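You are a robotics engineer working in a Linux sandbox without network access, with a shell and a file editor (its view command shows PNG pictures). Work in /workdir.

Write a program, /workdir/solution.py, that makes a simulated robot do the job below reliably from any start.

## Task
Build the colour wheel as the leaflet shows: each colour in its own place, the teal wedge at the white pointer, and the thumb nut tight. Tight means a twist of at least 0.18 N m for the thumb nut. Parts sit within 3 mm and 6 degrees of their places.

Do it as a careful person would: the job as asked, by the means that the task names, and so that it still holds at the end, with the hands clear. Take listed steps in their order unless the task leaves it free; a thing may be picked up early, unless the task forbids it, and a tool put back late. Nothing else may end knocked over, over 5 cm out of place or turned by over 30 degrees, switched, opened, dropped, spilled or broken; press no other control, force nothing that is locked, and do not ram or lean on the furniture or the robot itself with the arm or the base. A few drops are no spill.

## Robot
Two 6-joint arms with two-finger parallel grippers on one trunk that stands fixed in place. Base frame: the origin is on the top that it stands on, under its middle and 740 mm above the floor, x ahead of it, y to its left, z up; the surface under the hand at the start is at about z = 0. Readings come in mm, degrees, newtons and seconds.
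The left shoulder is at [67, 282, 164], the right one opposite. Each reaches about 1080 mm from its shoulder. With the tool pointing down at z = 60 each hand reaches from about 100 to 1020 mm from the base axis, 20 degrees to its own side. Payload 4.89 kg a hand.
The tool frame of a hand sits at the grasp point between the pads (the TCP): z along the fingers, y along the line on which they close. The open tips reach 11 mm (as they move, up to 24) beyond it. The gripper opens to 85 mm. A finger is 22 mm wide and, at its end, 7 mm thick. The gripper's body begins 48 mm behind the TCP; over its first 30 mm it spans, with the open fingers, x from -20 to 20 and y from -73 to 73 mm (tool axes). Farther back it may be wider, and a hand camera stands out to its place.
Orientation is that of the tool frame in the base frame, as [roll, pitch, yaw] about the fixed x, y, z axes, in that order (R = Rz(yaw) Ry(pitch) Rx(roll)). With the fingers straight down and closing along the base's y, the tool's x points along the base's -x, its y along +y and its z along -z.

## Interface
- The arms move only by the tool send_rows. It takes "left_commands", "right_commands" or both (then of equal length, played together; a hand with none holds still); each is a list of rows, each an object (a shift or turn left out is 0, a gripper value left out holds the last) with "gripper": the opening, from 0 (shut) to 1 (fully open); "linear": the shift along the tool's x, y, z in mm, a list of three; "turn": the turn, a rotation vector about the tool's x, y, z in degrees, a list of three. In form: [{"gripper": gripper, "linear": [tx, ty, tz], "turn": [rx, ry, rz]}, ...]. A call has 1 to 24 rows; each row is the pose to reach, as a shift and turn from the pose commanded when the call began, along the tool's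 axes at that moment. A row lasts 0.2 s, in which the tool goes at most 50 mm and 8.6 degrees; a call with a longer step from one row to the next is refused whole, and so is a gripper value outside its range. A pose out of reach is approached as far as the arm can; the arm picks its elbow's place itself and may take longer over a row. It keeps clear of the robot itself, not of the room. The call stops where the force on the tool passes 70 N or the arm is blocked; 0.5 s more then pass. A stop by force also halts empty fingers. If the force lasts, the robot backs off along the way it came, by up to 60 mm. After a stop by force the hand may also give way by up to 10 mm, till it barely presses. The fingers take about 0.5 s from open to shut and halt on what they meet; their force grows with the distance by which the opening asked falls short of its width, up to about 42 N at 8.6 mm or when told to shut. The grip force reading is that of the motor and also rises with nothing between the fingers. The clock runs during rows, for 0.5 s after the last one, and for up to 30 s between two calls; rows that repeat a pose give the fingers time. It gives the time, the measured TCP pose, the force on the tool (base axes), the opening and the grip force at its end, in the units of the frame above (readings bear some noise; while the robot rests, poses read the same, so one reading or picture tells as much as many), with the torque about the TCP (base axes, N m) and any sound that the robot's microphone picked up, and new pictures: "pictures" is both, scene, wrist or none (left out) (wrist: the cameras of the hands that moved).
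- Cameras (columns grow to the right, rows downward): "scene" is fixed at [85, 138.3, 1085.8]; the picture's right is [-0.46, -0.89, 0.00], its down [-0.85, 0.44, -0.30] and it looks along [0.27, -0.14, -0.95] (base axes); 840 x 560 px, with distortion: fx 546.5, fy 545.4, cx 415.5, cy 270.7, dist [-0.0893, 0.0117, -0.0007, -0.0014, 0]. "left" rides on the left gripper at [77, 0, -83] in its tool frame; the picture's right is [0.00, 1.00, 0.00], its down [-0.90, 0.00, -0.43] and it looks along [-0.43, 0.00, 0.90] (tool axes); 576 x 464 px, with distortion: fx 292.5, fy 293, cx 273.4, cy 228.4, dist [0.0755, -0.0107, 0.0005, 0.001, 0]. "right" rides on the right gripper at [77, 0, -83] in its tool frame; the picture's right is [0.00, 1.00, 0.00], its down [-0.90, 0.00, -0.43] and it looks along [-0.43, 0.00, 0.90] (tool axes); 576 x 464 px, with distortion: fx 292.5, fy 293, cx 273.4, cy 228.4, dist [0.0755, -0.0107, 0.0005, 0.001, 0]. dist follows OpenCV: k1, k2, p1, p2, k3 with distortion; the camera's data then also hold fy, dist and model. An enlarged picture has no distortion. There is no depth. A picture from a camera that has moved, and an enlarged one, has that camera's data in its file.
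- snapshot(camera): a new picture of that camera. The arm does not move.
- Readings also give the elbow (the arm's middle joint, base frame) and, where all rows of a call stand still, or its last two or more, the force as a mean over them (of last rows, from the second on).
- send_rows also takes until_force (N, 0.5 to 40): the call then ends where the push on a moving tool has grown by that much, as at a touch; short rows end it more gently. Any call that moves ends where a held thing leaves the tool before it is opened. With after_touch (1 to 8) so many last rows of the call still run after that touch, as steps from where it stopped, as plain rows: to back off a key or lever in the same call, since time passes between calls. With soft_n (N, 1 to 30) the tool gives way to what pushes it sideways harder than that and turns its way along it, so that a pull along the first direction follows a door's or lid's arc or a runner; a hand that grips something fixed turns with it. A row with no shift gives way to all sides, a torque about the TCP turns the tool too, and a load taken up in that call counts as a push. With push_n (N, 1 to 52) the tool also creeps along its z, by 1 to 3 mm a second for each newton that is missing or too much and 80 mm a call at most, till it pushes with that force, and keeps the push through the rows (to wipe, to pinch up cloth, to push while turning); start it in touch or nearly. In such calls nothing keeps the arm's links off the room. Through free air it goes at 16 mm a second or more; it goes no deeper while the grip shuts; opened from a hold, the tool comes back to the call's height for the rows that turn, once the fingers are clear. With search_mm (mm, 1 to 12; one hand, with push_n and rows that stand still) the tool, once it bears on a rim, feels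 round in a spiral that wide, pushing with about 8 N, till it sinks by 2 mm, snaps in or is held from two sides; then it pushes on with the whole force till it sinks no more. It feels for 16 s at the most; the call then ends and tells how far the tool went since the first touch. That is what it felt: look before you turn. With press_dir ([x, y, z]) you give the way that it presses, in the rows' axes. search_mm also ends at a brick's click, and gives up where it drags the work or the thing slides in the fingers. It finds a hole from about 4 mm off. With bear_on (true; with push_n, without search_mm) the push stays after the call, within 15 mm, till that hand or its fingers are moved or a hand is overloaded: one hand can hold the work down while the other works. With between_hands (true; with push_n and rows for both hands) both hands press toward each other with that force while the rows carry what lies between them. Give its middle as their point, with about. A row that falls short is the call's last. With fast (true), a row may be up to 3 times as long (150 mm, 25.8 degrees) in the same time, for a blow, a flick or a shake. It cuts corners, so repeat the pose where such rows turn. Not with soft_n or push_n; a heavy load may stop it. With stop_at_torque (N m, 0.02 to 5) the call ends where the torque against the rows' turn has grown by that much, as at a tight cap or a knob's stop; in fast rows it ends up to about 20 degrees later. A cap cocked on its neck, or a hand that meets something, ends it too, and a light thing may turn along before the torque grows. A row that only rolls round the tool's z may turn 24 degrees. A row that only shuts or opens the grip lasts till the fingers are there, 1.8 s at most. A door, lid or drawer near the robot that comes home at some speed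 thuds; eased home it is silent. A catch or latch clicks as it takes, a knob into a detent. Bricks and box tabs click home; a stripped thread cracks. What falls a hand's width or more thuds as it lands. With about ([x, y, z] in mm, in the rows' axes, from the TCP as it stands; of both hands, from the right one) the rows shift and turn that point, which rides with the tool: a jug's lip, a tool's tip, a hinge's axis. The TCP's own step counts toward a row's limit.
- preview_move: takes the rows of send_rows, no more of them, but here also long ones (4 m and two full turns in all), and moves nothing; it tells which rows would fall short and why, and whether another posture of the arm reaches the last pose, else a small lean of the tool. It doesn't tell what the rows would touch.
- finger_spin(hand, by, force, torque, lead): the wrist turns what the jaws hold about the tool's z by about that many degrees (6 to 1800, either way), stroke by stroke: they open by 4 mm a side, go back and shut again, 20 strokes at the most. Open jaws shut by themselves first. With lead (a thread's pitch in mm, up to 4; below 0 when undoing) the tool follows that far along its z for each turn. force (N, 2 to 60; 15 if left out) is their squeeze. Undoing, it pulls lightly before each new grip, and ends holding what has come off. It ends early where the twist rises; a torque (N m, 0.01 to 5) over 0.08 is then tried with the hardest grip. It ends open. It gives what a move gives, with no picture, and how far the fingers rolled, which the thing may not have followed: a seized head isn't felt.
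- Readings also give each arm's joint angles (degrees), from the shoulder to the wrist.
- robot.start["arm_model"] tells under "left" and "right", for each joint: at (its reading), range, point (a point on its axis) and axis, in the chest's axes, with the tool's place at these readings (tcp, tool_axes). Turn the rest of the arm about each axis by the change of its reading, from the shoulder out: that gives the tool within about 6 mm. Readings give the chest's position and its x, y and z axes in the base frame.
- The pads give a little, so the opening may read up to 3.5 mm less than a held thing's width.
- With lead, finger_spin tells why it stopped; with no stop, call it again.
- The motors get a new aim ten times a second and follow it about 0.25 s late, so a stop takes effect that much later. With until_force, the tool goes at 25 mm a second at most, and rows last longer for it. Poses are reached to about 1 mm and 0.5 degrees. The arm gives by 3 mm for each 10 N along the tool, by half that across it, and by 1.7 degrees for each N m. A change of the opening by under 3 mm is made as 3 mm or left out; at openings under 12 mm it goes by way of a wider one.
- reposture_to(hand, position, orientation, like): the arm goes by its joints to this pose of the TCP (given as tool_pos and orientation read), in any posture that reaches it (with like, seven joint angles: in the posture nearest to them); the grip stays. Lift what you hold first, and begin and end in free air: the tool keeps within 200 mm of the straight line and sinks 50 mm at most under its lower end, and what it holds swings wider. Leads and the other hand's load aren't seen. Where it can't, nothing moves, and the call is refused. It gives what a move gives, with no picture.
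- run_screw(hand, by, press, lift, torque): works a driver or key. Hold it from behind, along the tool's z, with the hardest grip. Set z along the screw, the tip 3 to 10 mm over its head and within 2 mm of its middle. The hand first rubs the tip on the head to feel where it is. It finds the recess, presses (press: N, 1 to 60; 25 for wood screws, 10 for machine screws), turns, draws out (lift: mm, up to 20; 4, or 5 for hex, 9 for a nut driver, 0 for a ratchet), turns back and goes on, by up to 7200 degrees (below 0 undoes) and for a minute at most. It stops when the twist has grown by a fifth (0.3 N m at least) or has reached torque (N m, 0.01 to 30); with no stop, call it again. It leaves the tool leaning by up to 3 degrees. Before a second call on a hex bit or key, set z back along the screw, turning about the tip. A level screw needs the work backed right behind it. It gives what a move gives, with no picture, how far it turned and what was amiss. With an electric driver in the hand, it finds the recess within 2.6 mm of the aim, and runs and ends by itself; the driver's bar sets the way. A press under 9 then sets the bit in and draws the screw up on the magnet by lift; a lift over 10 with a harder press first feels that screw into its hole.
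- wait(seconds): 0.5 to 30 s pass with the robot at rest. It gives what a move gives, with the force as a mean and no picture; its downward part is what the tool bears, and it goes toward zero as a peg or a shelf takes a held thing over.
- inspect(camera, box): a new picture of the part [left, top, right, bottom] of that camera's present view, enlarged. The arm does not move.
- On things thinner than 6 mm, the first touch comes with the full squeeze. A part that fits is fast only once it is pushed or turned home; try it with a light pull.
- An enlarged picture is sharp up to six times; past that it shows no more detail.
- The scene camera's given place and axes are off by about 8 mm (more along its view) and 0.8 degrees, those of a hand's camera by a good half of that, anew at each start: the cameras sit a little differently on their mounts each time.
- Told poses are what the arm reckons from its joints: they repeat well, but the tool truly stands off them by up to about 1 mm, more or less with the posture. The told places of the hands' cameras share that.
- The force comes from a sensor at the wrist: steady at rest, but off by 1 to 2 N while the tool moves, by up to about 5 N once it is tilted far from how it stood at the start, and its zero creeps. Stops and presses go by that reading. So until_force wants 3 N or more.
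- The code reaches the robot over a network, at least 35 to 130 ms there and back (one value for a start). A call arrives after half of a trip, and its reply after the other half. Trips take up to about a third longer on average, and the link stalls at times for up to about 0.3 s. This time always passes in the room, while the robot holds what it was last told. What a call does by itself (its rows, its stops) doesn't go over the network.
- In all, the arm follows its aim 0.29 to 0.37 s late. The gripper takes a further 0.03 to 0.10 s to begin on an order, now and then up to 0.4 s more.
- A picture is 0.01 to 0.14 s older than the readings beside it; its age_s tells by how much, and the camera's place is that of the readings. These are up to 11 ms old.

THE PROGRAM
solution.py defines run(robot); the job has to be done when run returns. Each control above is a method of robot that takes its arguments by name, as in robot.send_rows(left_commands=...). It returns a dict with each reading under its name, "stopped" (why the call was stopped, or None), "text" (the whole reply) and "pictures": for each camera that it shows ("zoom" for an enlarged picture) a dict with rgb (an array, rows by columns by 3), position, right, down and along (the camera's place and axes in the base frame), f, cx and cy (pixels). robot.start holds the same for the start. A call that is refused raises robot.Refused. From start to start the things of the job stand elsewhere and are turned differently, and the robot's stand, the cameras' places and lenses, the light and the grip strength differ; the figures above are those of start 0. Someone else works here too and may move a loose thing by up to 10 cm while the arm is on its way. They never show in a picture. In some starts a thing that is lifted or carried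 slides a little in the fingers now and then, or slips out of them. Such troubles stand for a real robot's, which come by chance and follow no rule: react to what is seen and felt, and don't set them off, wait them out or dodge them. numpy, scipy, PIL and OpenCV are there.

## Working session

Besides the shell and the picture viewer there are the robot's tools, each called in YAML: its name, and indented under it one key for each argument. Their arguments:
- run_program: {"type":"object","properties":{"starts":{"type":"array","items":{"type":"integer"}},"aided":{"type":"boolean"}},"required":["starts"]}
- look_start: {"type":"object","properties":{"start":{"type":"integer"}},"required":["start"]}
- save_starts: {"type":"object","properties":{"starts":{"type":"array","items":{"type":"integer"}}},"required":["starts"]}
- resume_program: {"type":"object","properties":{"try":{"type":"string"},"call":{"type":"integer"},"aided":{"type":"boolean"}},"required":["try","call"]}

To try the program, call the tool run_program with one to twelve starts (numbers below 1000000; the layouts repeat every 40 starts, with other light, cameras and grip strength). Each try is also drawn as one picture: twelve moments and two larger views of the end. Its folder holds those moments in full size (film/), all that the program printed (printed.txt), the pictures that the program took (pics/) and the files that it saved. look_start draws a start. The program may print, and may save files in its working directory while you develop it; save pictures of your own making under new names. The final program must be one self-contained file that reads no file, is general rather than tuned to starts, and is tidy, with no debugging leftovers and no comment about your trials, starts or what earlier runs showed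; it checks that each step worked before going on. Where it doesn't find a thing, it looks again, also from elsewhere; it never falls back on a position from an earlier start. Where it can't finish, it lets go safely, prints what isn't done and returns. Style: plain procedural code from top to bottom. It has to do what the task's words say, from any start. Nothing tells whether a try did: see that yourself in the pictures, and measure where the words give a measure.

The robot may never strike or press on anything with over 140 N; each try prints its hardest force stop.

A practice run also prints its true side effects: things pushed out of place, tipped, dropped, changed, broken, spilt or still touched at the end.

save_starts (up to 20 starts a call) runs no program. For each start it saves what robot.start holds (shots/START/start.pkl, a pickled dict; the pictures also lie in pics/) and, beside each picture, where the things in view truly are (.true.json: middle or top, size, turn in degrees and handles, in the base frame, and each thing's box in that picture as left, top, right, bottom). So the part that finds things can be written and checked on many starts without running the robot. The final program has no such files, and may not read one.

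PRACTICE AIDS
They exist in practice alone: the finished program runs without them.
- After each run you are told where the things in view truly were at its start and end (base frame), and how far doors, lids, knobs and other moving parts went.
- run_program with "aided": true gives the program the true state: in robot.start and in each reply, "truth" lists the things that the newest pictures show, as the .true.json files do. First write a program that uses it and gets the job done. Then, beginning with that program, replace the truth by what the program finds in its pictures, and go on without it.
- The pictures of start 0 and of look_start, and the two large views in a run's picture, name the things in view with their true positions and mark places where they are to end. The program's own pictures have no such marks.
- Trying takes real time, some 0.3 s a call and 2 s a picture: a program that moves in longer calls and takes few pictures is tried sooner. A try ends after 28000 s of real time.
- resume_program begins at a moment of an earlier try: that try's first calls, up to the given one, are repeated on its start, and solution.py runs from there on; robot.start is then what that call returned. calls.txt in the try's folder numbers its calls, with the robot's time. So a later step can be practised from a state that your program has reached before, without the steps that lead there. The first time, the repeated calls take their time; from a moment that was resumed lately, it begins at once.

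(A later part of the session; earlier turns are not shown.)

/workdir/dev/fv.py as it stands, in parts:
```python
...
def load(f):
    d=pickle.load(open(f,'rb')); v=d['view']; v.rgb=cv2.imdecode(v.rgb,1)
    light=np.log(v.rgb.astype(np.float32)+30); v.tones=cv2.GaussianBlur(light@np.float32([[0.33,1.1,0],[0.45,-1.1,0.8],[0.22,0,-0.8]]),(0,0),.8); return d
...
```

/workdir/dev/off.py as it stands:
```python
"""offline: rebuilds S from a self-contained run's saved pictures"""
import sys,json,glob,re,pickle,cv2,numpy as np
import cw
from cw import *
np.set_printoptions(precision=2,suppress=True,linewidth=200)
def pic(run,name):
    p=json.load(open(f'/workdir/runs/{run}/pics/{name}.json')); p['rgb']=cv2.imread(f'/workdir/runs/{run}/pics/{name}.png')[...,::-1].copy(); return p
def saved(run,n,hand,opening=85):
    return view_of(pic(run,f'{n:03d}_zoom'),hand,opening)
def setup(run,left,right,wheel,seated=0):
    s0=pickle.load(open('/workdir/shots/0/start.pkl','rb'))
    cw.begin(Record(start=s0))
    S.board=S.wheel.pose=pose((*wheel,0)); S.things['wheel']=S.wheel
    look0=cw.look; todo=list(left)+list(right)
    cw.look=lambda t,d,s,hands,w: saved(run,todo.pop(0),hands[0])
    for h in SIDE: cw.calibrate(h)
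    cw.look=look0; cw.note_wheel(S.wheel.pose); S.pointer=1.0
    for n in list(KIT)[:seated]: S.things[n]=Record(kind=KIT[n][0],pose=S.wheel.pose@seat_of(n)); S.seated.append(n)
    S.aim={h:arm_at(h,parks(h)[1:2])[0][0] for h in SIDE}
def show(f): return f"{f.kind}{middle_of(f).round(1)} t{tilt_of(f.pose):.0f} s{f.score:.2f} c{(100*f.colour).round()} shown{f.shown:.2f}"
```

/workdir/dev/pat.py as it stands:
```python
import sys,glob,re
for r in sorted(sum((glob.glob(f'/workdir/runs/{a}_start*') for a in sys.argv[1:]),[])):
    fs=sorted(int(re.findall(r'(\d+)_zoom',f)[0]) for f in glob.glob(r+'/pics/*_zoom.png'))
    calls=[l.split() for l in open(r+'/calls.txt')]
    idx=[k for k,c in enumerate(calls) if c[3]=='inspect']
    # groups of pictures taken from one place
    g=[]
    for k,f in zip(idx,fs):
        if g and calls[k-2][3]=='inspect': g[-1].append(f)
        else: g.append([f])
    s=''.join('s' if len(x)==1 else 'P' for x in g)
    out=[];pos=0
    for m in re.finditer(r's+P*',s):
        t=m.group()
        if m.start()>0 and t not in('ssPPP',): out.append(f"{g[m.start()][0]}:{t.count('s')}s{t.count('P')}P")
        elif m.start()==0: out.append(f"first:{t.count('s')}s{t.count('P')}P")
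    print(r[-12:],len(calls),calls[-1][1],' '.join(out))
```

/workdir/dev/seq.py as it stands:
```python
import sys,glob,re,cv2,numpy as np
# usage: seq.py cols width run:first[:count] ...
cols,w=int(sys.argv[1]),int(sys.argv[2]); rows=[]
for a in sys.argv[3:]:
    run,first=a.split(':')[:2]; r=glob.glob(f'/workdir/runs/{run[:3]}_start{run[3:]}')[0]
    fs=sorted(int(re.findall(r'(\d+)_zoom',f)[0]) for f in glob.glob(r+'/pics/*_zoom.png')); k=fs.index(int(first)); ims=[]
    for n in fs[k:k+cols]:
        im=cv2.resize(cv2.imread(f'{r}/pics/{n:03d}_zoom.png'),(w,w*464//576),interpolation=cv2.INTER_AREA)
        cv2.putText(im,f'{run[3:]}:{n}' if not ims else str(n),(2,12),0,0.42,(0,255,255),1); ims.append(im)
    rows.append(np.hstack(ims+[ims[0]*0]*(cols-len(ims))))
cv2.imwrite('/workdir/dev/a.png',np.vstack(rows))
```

```bash
cd /workdir/dev; export OMP_NUM_THREADS=1 OPENBLAS_NUM_THREADS=1; python3 pat.py 050; python3 - <<'E'
import glob,re
r='/workdir/runs/050_start464'
fs=sorted(int(re.findall(r'(\d+)_zoom',f)[0]) for f in glob.glob(r+'/pics/*_zoom.png')); print(fs)
E
```

```text
050_start452 875 1367.4 first:19s3P 441:2s5P 540:4s3P 589:3s3P 631:3s3P 675:8s3P 744:3s3P 787:3s3P 830:6s3P 931:2s0P
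050_start453 965 1455.7 first:19s3P 149:3s2P 198:5s3P 258:4s3P 590:4s3P 639:3s3P 681:5s3P 737:3s3P 779:3s3P 820:3s3P 867:12s3P 1002:2s2P
050_start454 814 1228.5 first:19s3P 519:4s3P 566:3s3P 606:3s3P 650:3s3P 690:1s2P 753:3s3P 796:3s3P 867:2s0P
050_start455 905 1379.6 first:19s3P 528:4s3P 576:7s3P 636:3s3P 683:4s3P 731:3s3P 777:3s3P 819:9s3P 944:2s2P
050_start456 957 1419.9 first:19s3P 523:4s4P 580:3s3P 623:8s3P 698:4s3P 743:3s3P 789:3s2P 874:12s3P 1013:2s0P
050_start457 943 1481.2 first:19s3P 401:2s5P 538:4s3P 584:3s3P 630:8s3P 704:5s3P 752:1s2P 811:3s3P 854:9s3P 981:2s2P
050_start458 917 1425.7 first:21s3P 291:4s3P 548:4s3P 596:3s3P 637:3s3P 682:3s3P 723:1s2P 786:3s3P 833:10s3P 957:2s2P
050_start461 911 1353.0 first:19s3P 530:8s3P 595:6s3P 659:3s3P 704:3s3P 745:1s2P 806:3s3P 846:9s3P 964:2s0P
050_start462 885 1293.3 first:19s3P 135:6s3P 240:4s3P 421:2s5P 561:4s3P 610:3s3P 651:3s3P 695:4s3P 744:1s2P 806:3s3P 847:3s3P 922:2s2P
050_start464 1196 1692.2 first:19s3P 228:49s3P 489:42s3P 829:28s3P 979:44s3P 1208:1s6P
050_start465 855 1290.0 first:19s3P 183:6s3P 550:4s3P 597:3s3P 637:3s3P 679:3s3P 722:1s2P 783:3s3P 823:3s3P 892:2s2P
050_start474 864 1283.0 first:19s3P 522:4s3P 570:3s3P 615:3s3P 659:6s3P 720:3s3P 767:3s3P 807:6s3P 899:2s2P
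[4, 9, 14, 18, 23, 32, 36, 41, 46, 51, 56, 61, 66, 71, 76, 81, 86, 91, 96, 109, 111, 114, 116, 129, 131, 135, 140, 159, 161, 164, 166, 178, 180, 184, 189, 203, 205, 209, 211, 222, 224, 228, 233, 237, 241, 246, 250, 254, 259, 266, 270, 275, 279, 283, 288, 295, 299, 304, 313, 317, 321, 325, 329, 335, 339, 343, 347, 352, 356, 360, 364, 369, 374, 378, 382, 386, 390, 395, 399, 406, 415, 419, 423, 427, 432, 436, 440, 445, 449, 453, 465, 467, 470, 472, 483, 485, 489, 493, 497, 501, 505, 512, 516, 520, 524, 528, 532, 537, 542, 546, 550, 554, 560, 564, 568, 573, 578, 582, 586, 590, 594, 598, 602, 609, 613, 617, 621, 626, 630, 634, 639, 643, 649, 653, 657, 661, 666, 671, 684, 686, 689, 691, 700, 703, 710, 714, 725, 727, 730, 732, 743, 745, 749, 753, 766, 768, 771, 774, 784, 786, 792, 796, 807, 809, 813, 815, 823, 825, 829, 833, 837, 841, 845, 850, 854, 858, 862, 866, 870, 875, 879, 883, 887, 891, 895, 900, 904, 909, 913, 917, 921, 925, 929, 934, 938, 942, 956, 958, 961, 963, 973, 975, 979, 983, 987, 991, 995, 1000, 1004, 1010, 1014, 1018, 1022, 1027, 1031, 1035, 1040, 1044, 1050, 1054, 1058, 1062, 1067, 1071, 1075, 1080, 1084, 1088, 1092, 1098, 1102, 1106, 1110, 1115, 1120, 1124, 1128, 1132, 1138, 1145, 1154, 1158, 1162, 1167, 1171, 1175, 1186, 1188, 1191, 1193, 1202, 1204, 1208, 1216, 1218, 1220, 1224, 1226, 1228, 1232, 1234, 1236, 1240, 1242, 1244, 1248, 1250, 1252, 1256, 1258, 1260]
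```

```bash
cd /workdir/dev; python3 seq.py 12 158 050464:46 050464:228 050464:283 050464:339 050464:390 050464:436 050464:489 050464:542 050464:594 050464:643 050464:829 050464:979 050464:1145
```

```text
(no output)
```

View /workdir/dev/a.png

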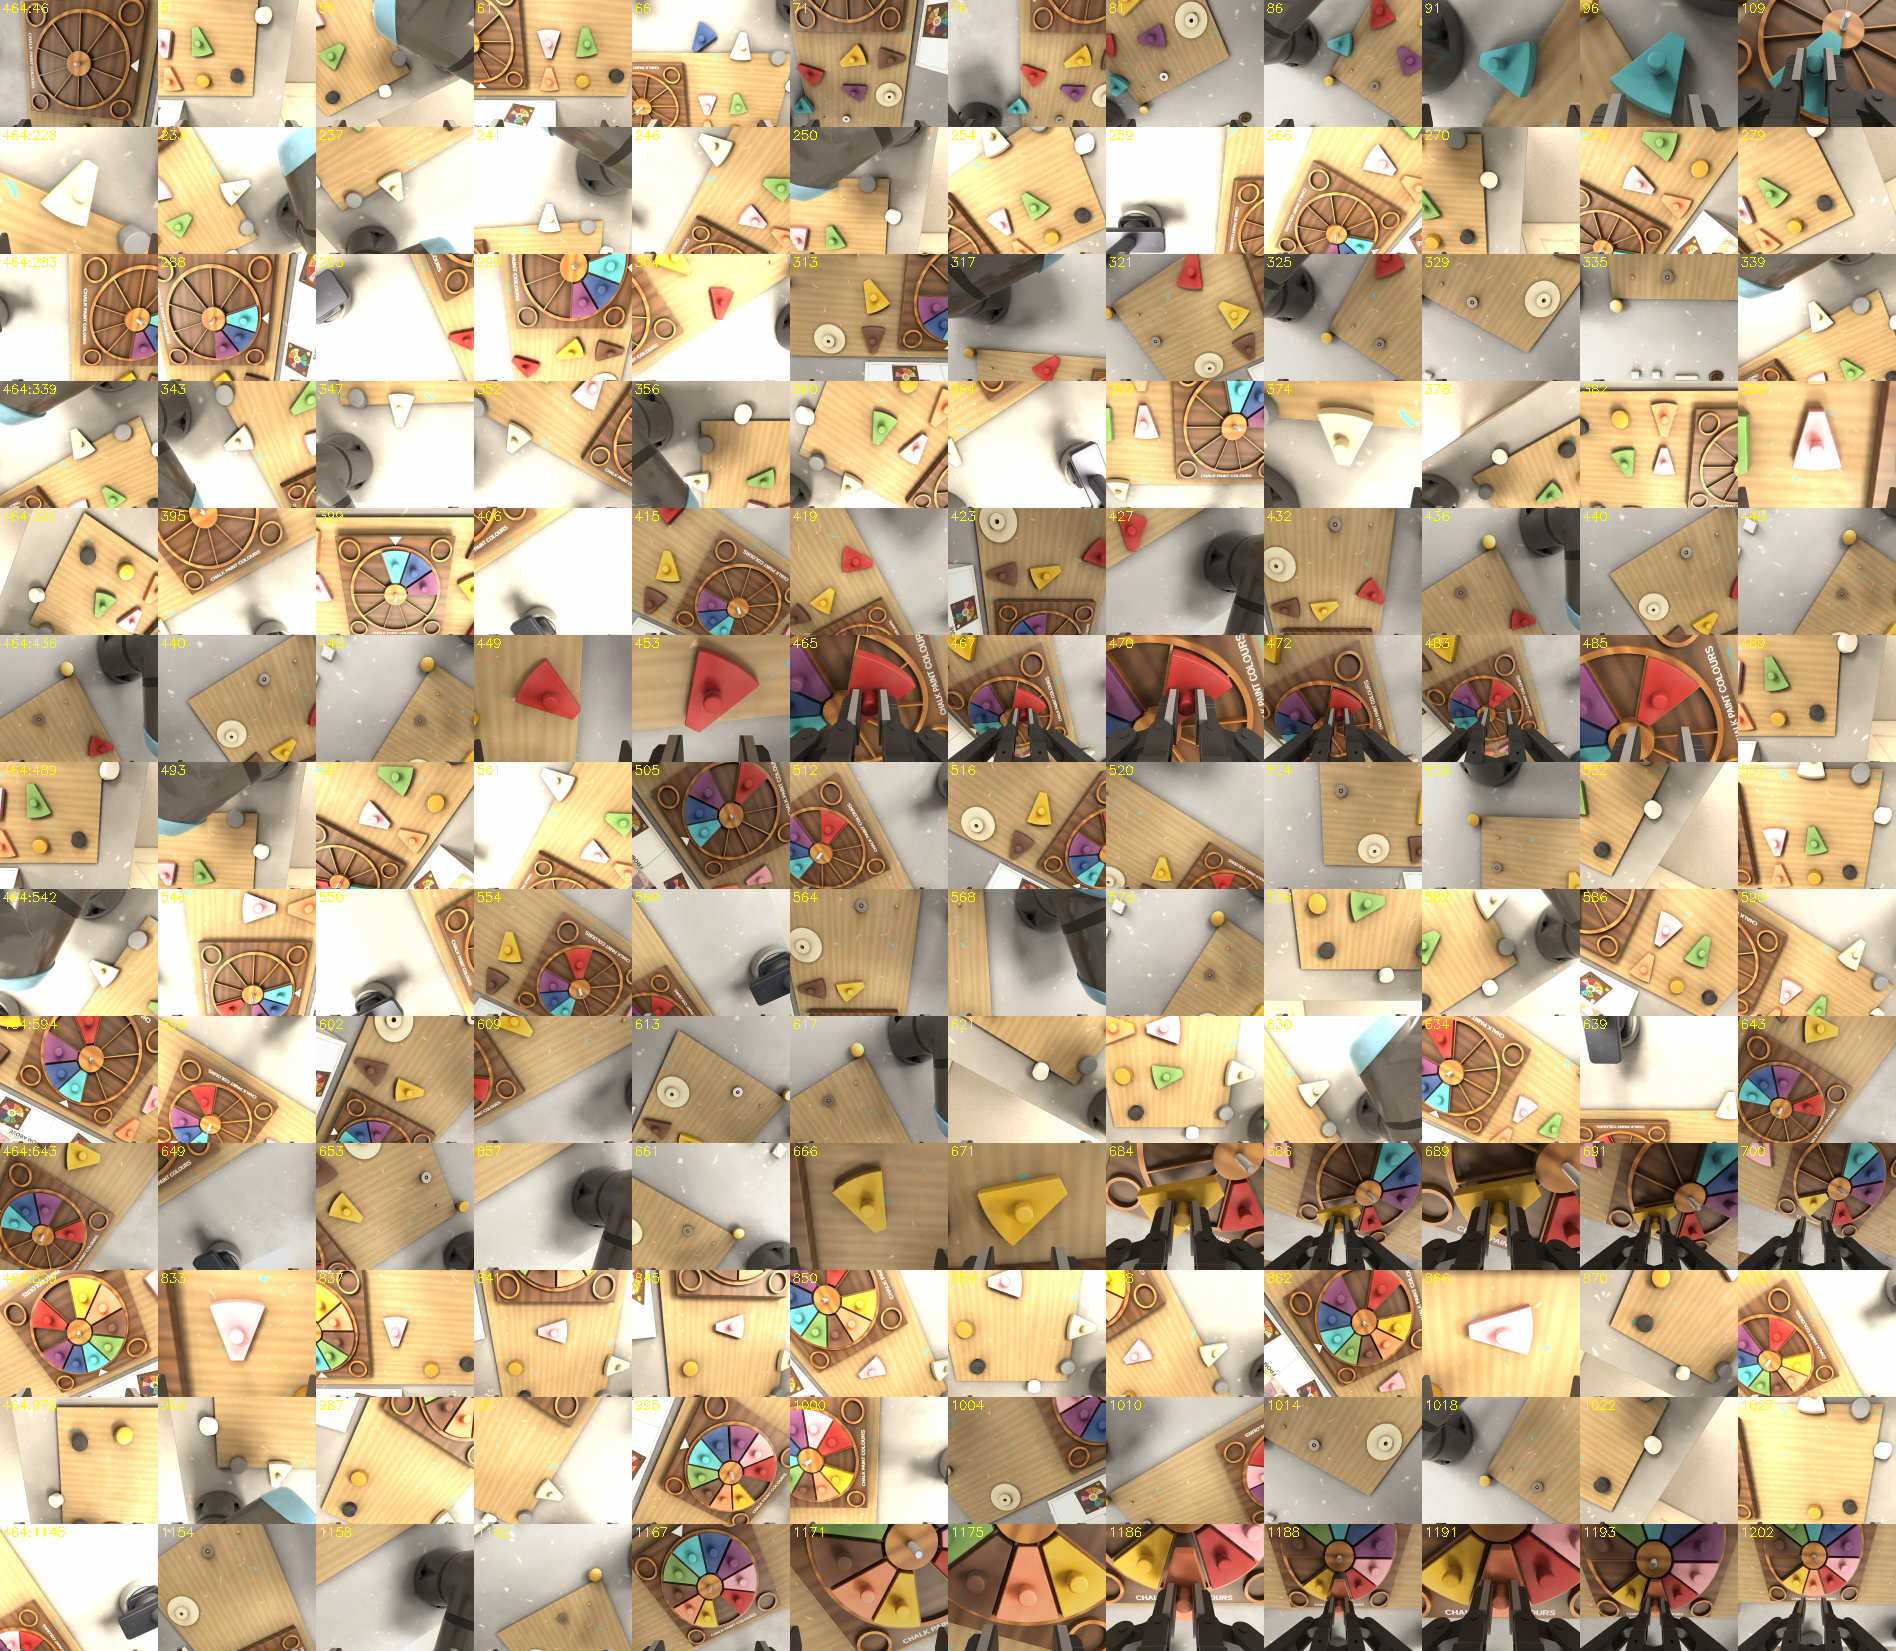

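```bash
cd /workdir/dev; export OMP_NUM_THREADS=1 OPENBLAS_NUM_THREADS=1; python3 discset.py d50.pkl 050 | head -1
python3 - <<'E'
import pickle,cv2,numpy as np,glob,re
P=pickle.load(open('d50.pkl','rb')); ims=[]
for run in sorted({p[0] for p in P}):
    if run.endswith('464'): continue
    xs=(400,207) if run[-3:] in('453','474') else (450,258); last=[]
    for r,n,p,span in P:
        if r!=run or min(abs(p[0]-x) for x in xs)>13: continue
        last=[q for q in last if np.linalg.norm(p-q[1])>30]+[(n,p)]
    print(run,len(last),end='; ')
    for n,p in last[:4]:
        im=cv2.imread(f'/workdir/runs/{run}/pics/{n:03d}_zoom.png'); c=im[52:412,108:468].astype(np.float32)
        m=np.percentile(c[110:250,110:250],90); c=np.clip(c*min(2.5,140/m),0,255).astype(np.uint8) if m<100 else c.astype(np.uint8)
        c=cv2.resize(c,(240,240),interpolation=cv2.INTER_AREA); cv2.putText(c,f'{run[-3:]}:{n}',(2,14),0,0.5,(0,255,255),1); ims.append(c)
while len(ims)%8: ims.append(ims[0]*0)
cv2.imwrite('b.png',np.vstack([np.hstack(ims[i:i+8]) for i in range(0,len(ims),8)]))
ims=[]
for r in sorted(glob.glob('/workdir/runs/050_start*')):
    if r.endswith('464'): continue
    fs=sorted(glob.glob(r+'/pics/*_zoom.png'),key=lambda f:int(re.findall(r'(\d+)_zoom',f)[0]))
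    calls=[l.split() for l in open(r+'/calls.txt')]
    last=max(k for k,c in enumerate(calls) if c[3]=='finger_spin'); after=sum(c[3]=='inspect' for c in calls[last:])
    print(r[-3:],'spins',sum(c[3]=='finger_spin' for c in calls),end=' | ')
    for f in fs[-after+1],fs[-after+2]:
        im=cv2.resize(cv2.imread(f),(300,242),interpolation=cv2.INTER_AREA); cv2.putText(im,r[-3:],(4,18),0,0.6,(0,255,255),2); ims.append(im)
while len(ims)%6: ims.append(ims[0]*0)
cv2.imwrite('c.png',np.vstack([np.hstack(ims[i:i+6]) for i in range(0,len(ims),6)]))
E
python3 seq.py 14 136 050452:675 050453:149 050453:867 050455:576 050455:819 050456:523 050456:623 050456:789 050456:874 050457:630 050457:854 050458:833 050461:530 050461:846 050474:659 050465:183
```

```text
84
050_start452 4; 050_start453 4; 050_start454 4; 050_start455 4; 050_start456 4; 050_start457 4; 050_start458 4; 050_start461 4; 050_start462 4; 050_start465 4; 050_start474 4; 452 spins 3 | 453 spins 3 | 454 spins 3 | 455 spins 3 | 456 spins 3 | 457 spins 3 | 458 spins 3 | 461 spins 4 | 462 spins 3 | 465 spins 3 | 474 spins 3 | 
```

View /workdir/dev/b.png

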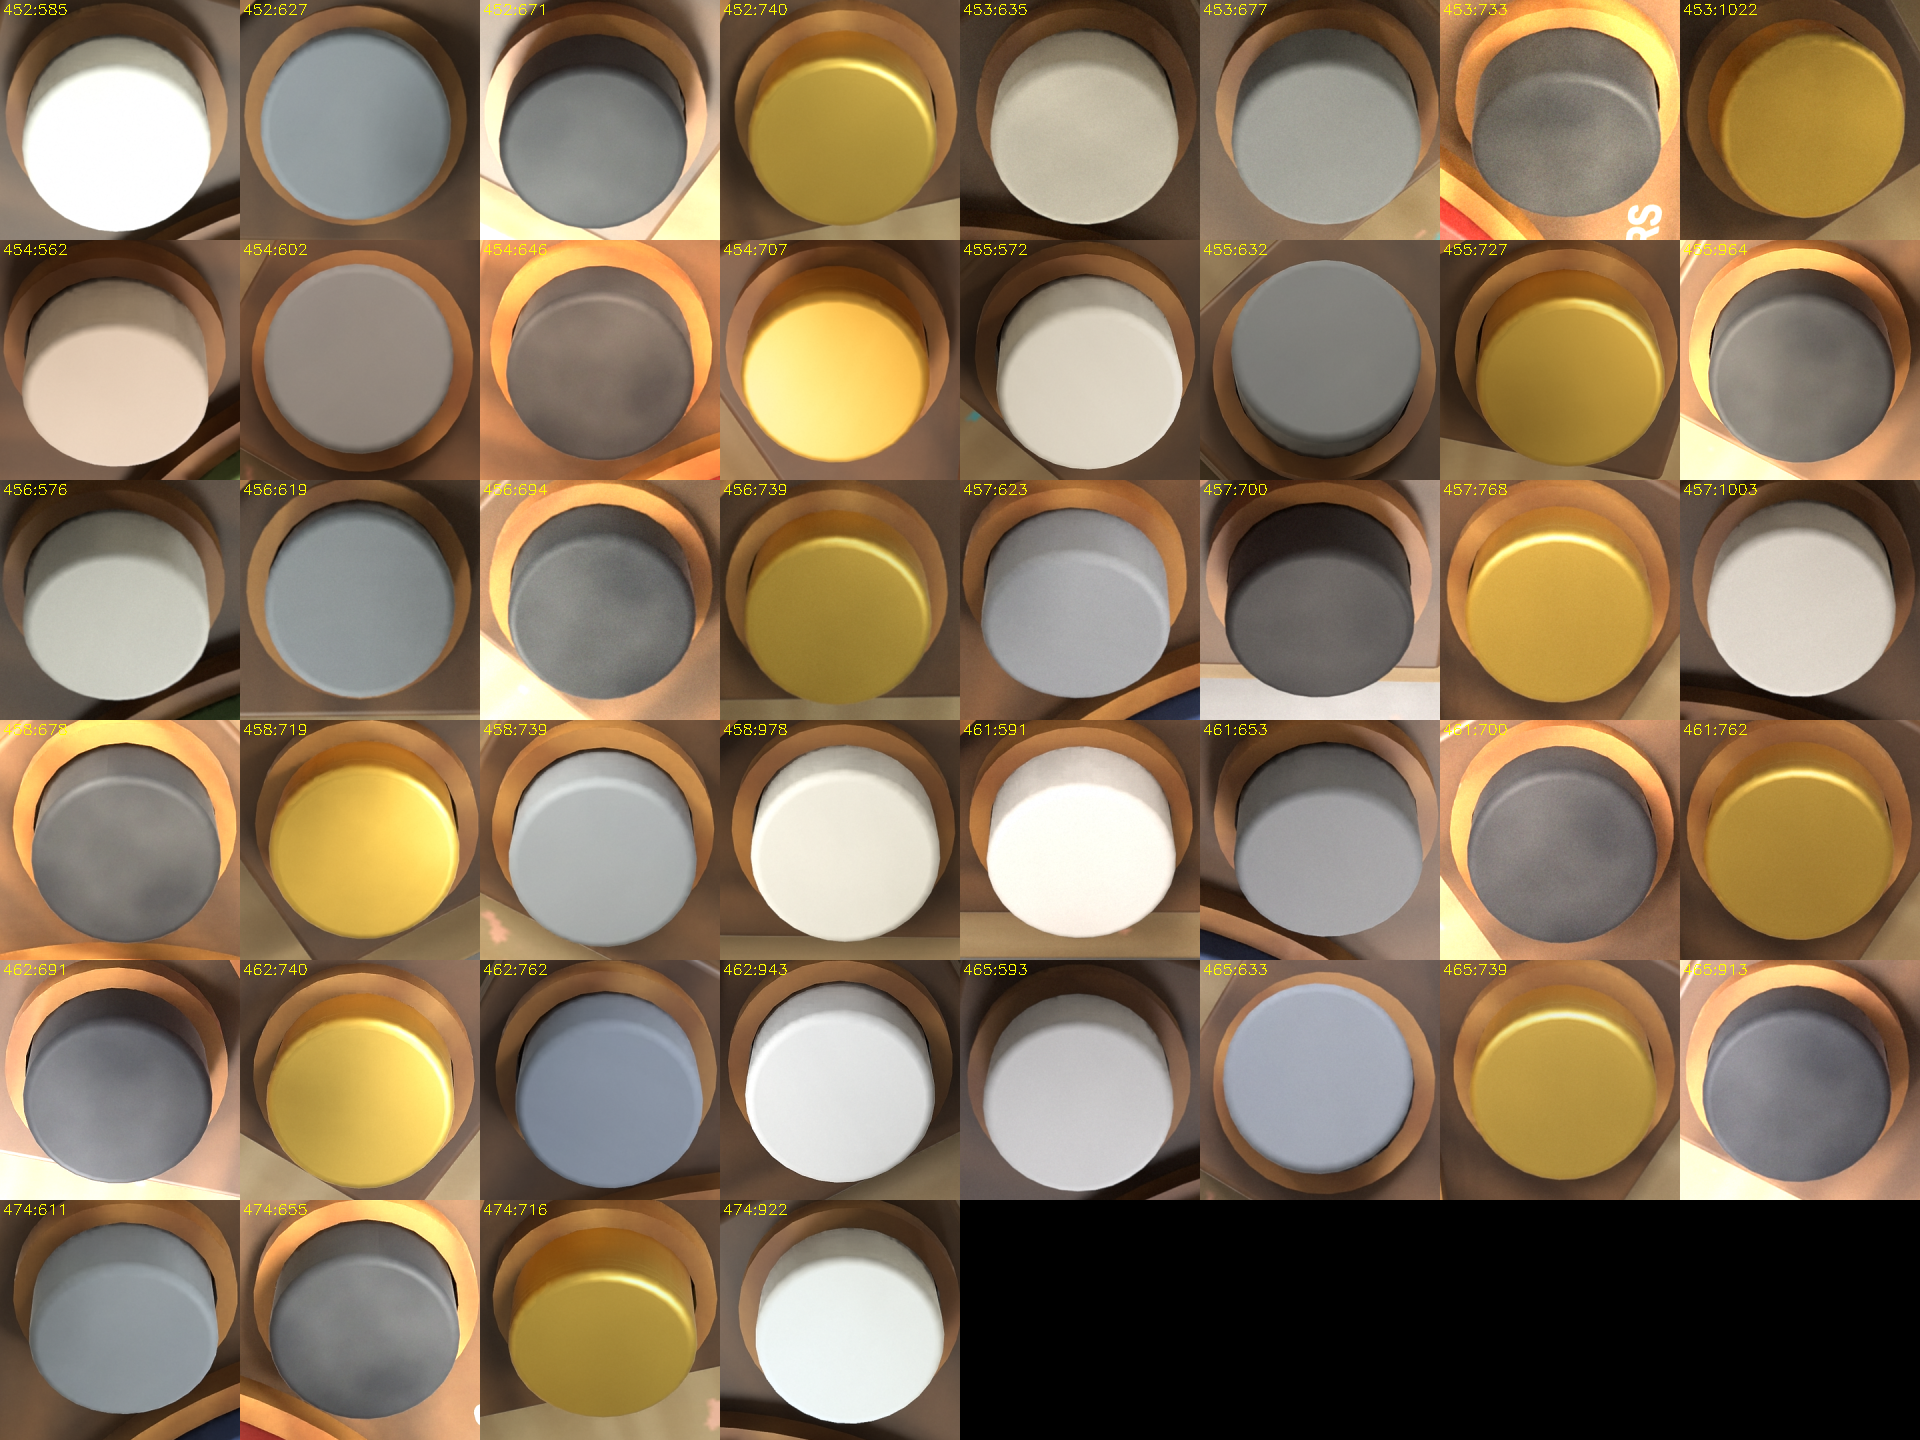

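View /workdir/dev/c.png

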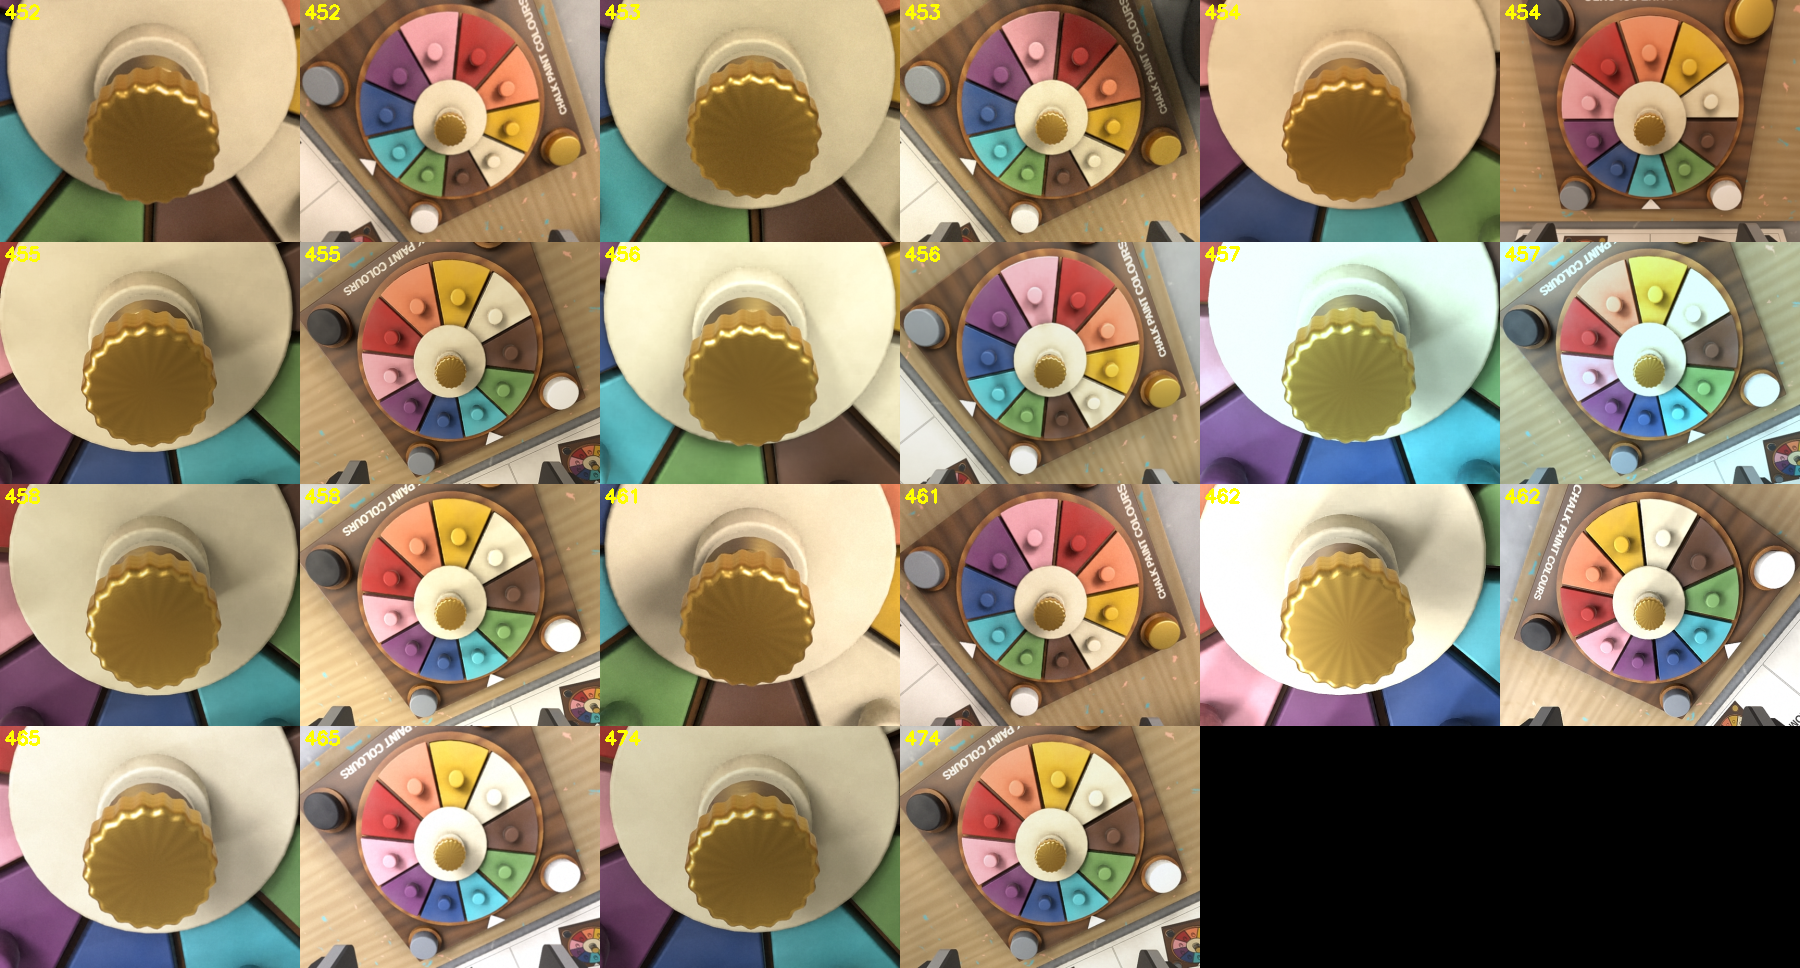

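View /workdir/dev/a.png

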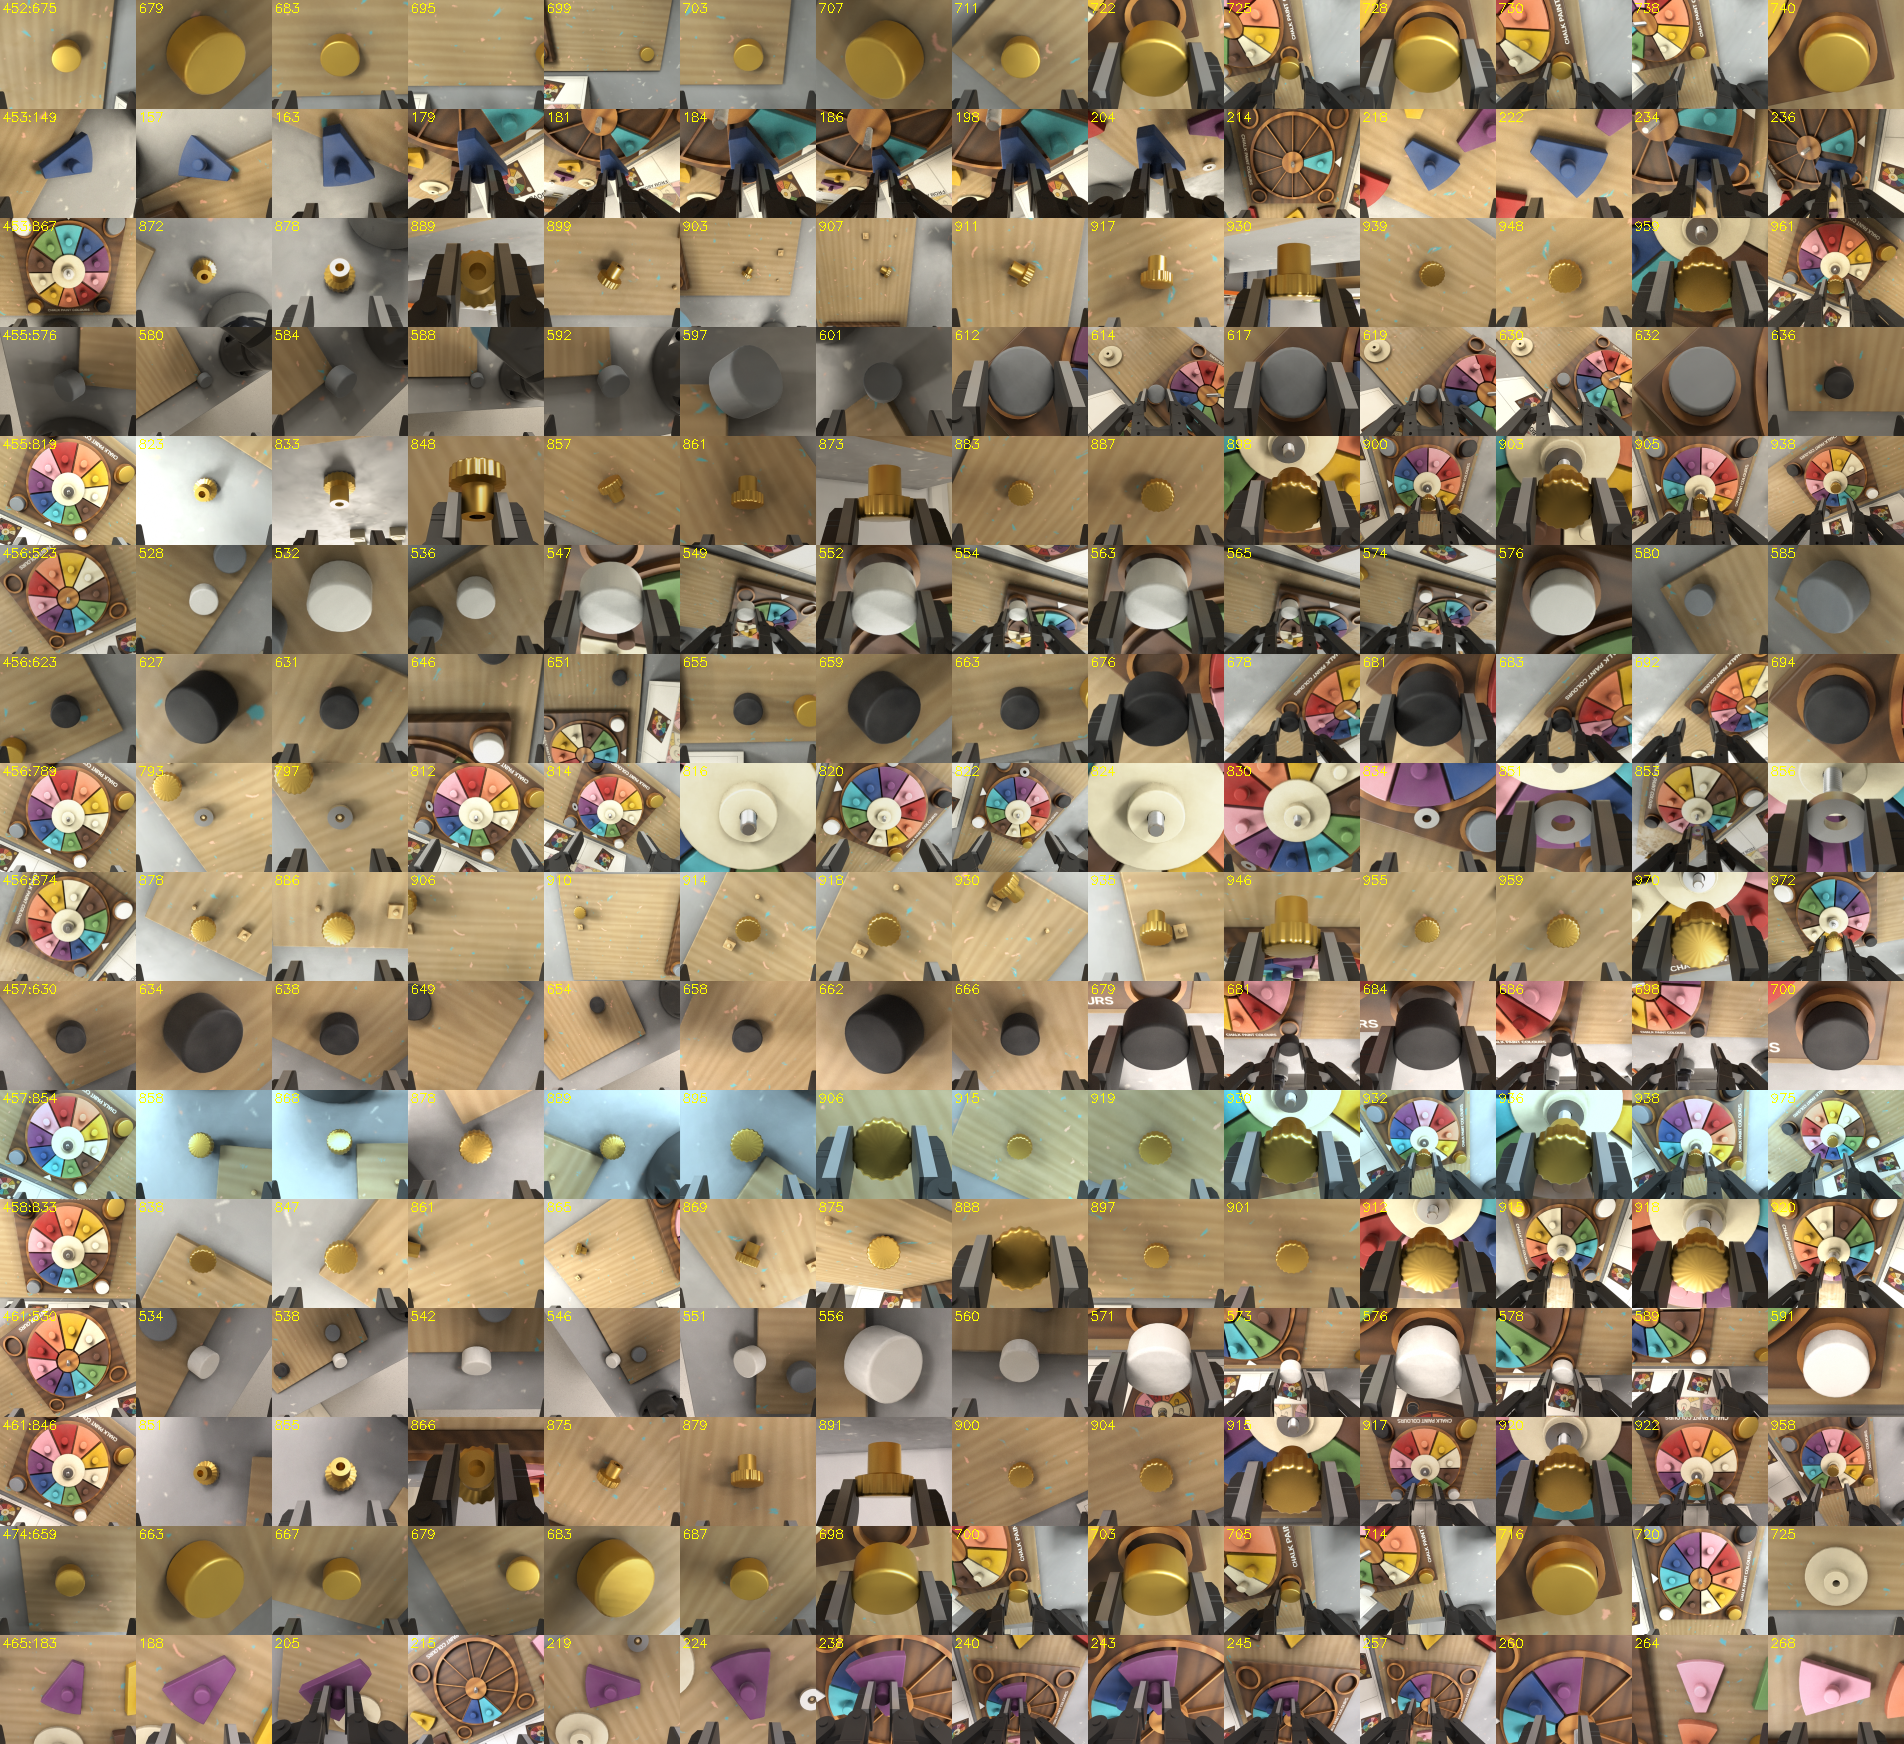

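```bash
cd /workdir; cmp solution.py runs/050_start474/solution.py && cmp solution.py runs/049_start478/solution.py && echo "same as tested"; grep -nE "open\(|imread|imwrite|pickle|truth|sleep" solution.py; grep -c "print(" solution.py; wc -l solution.py
```

```text
same as tested
2
1576 solution.py
```

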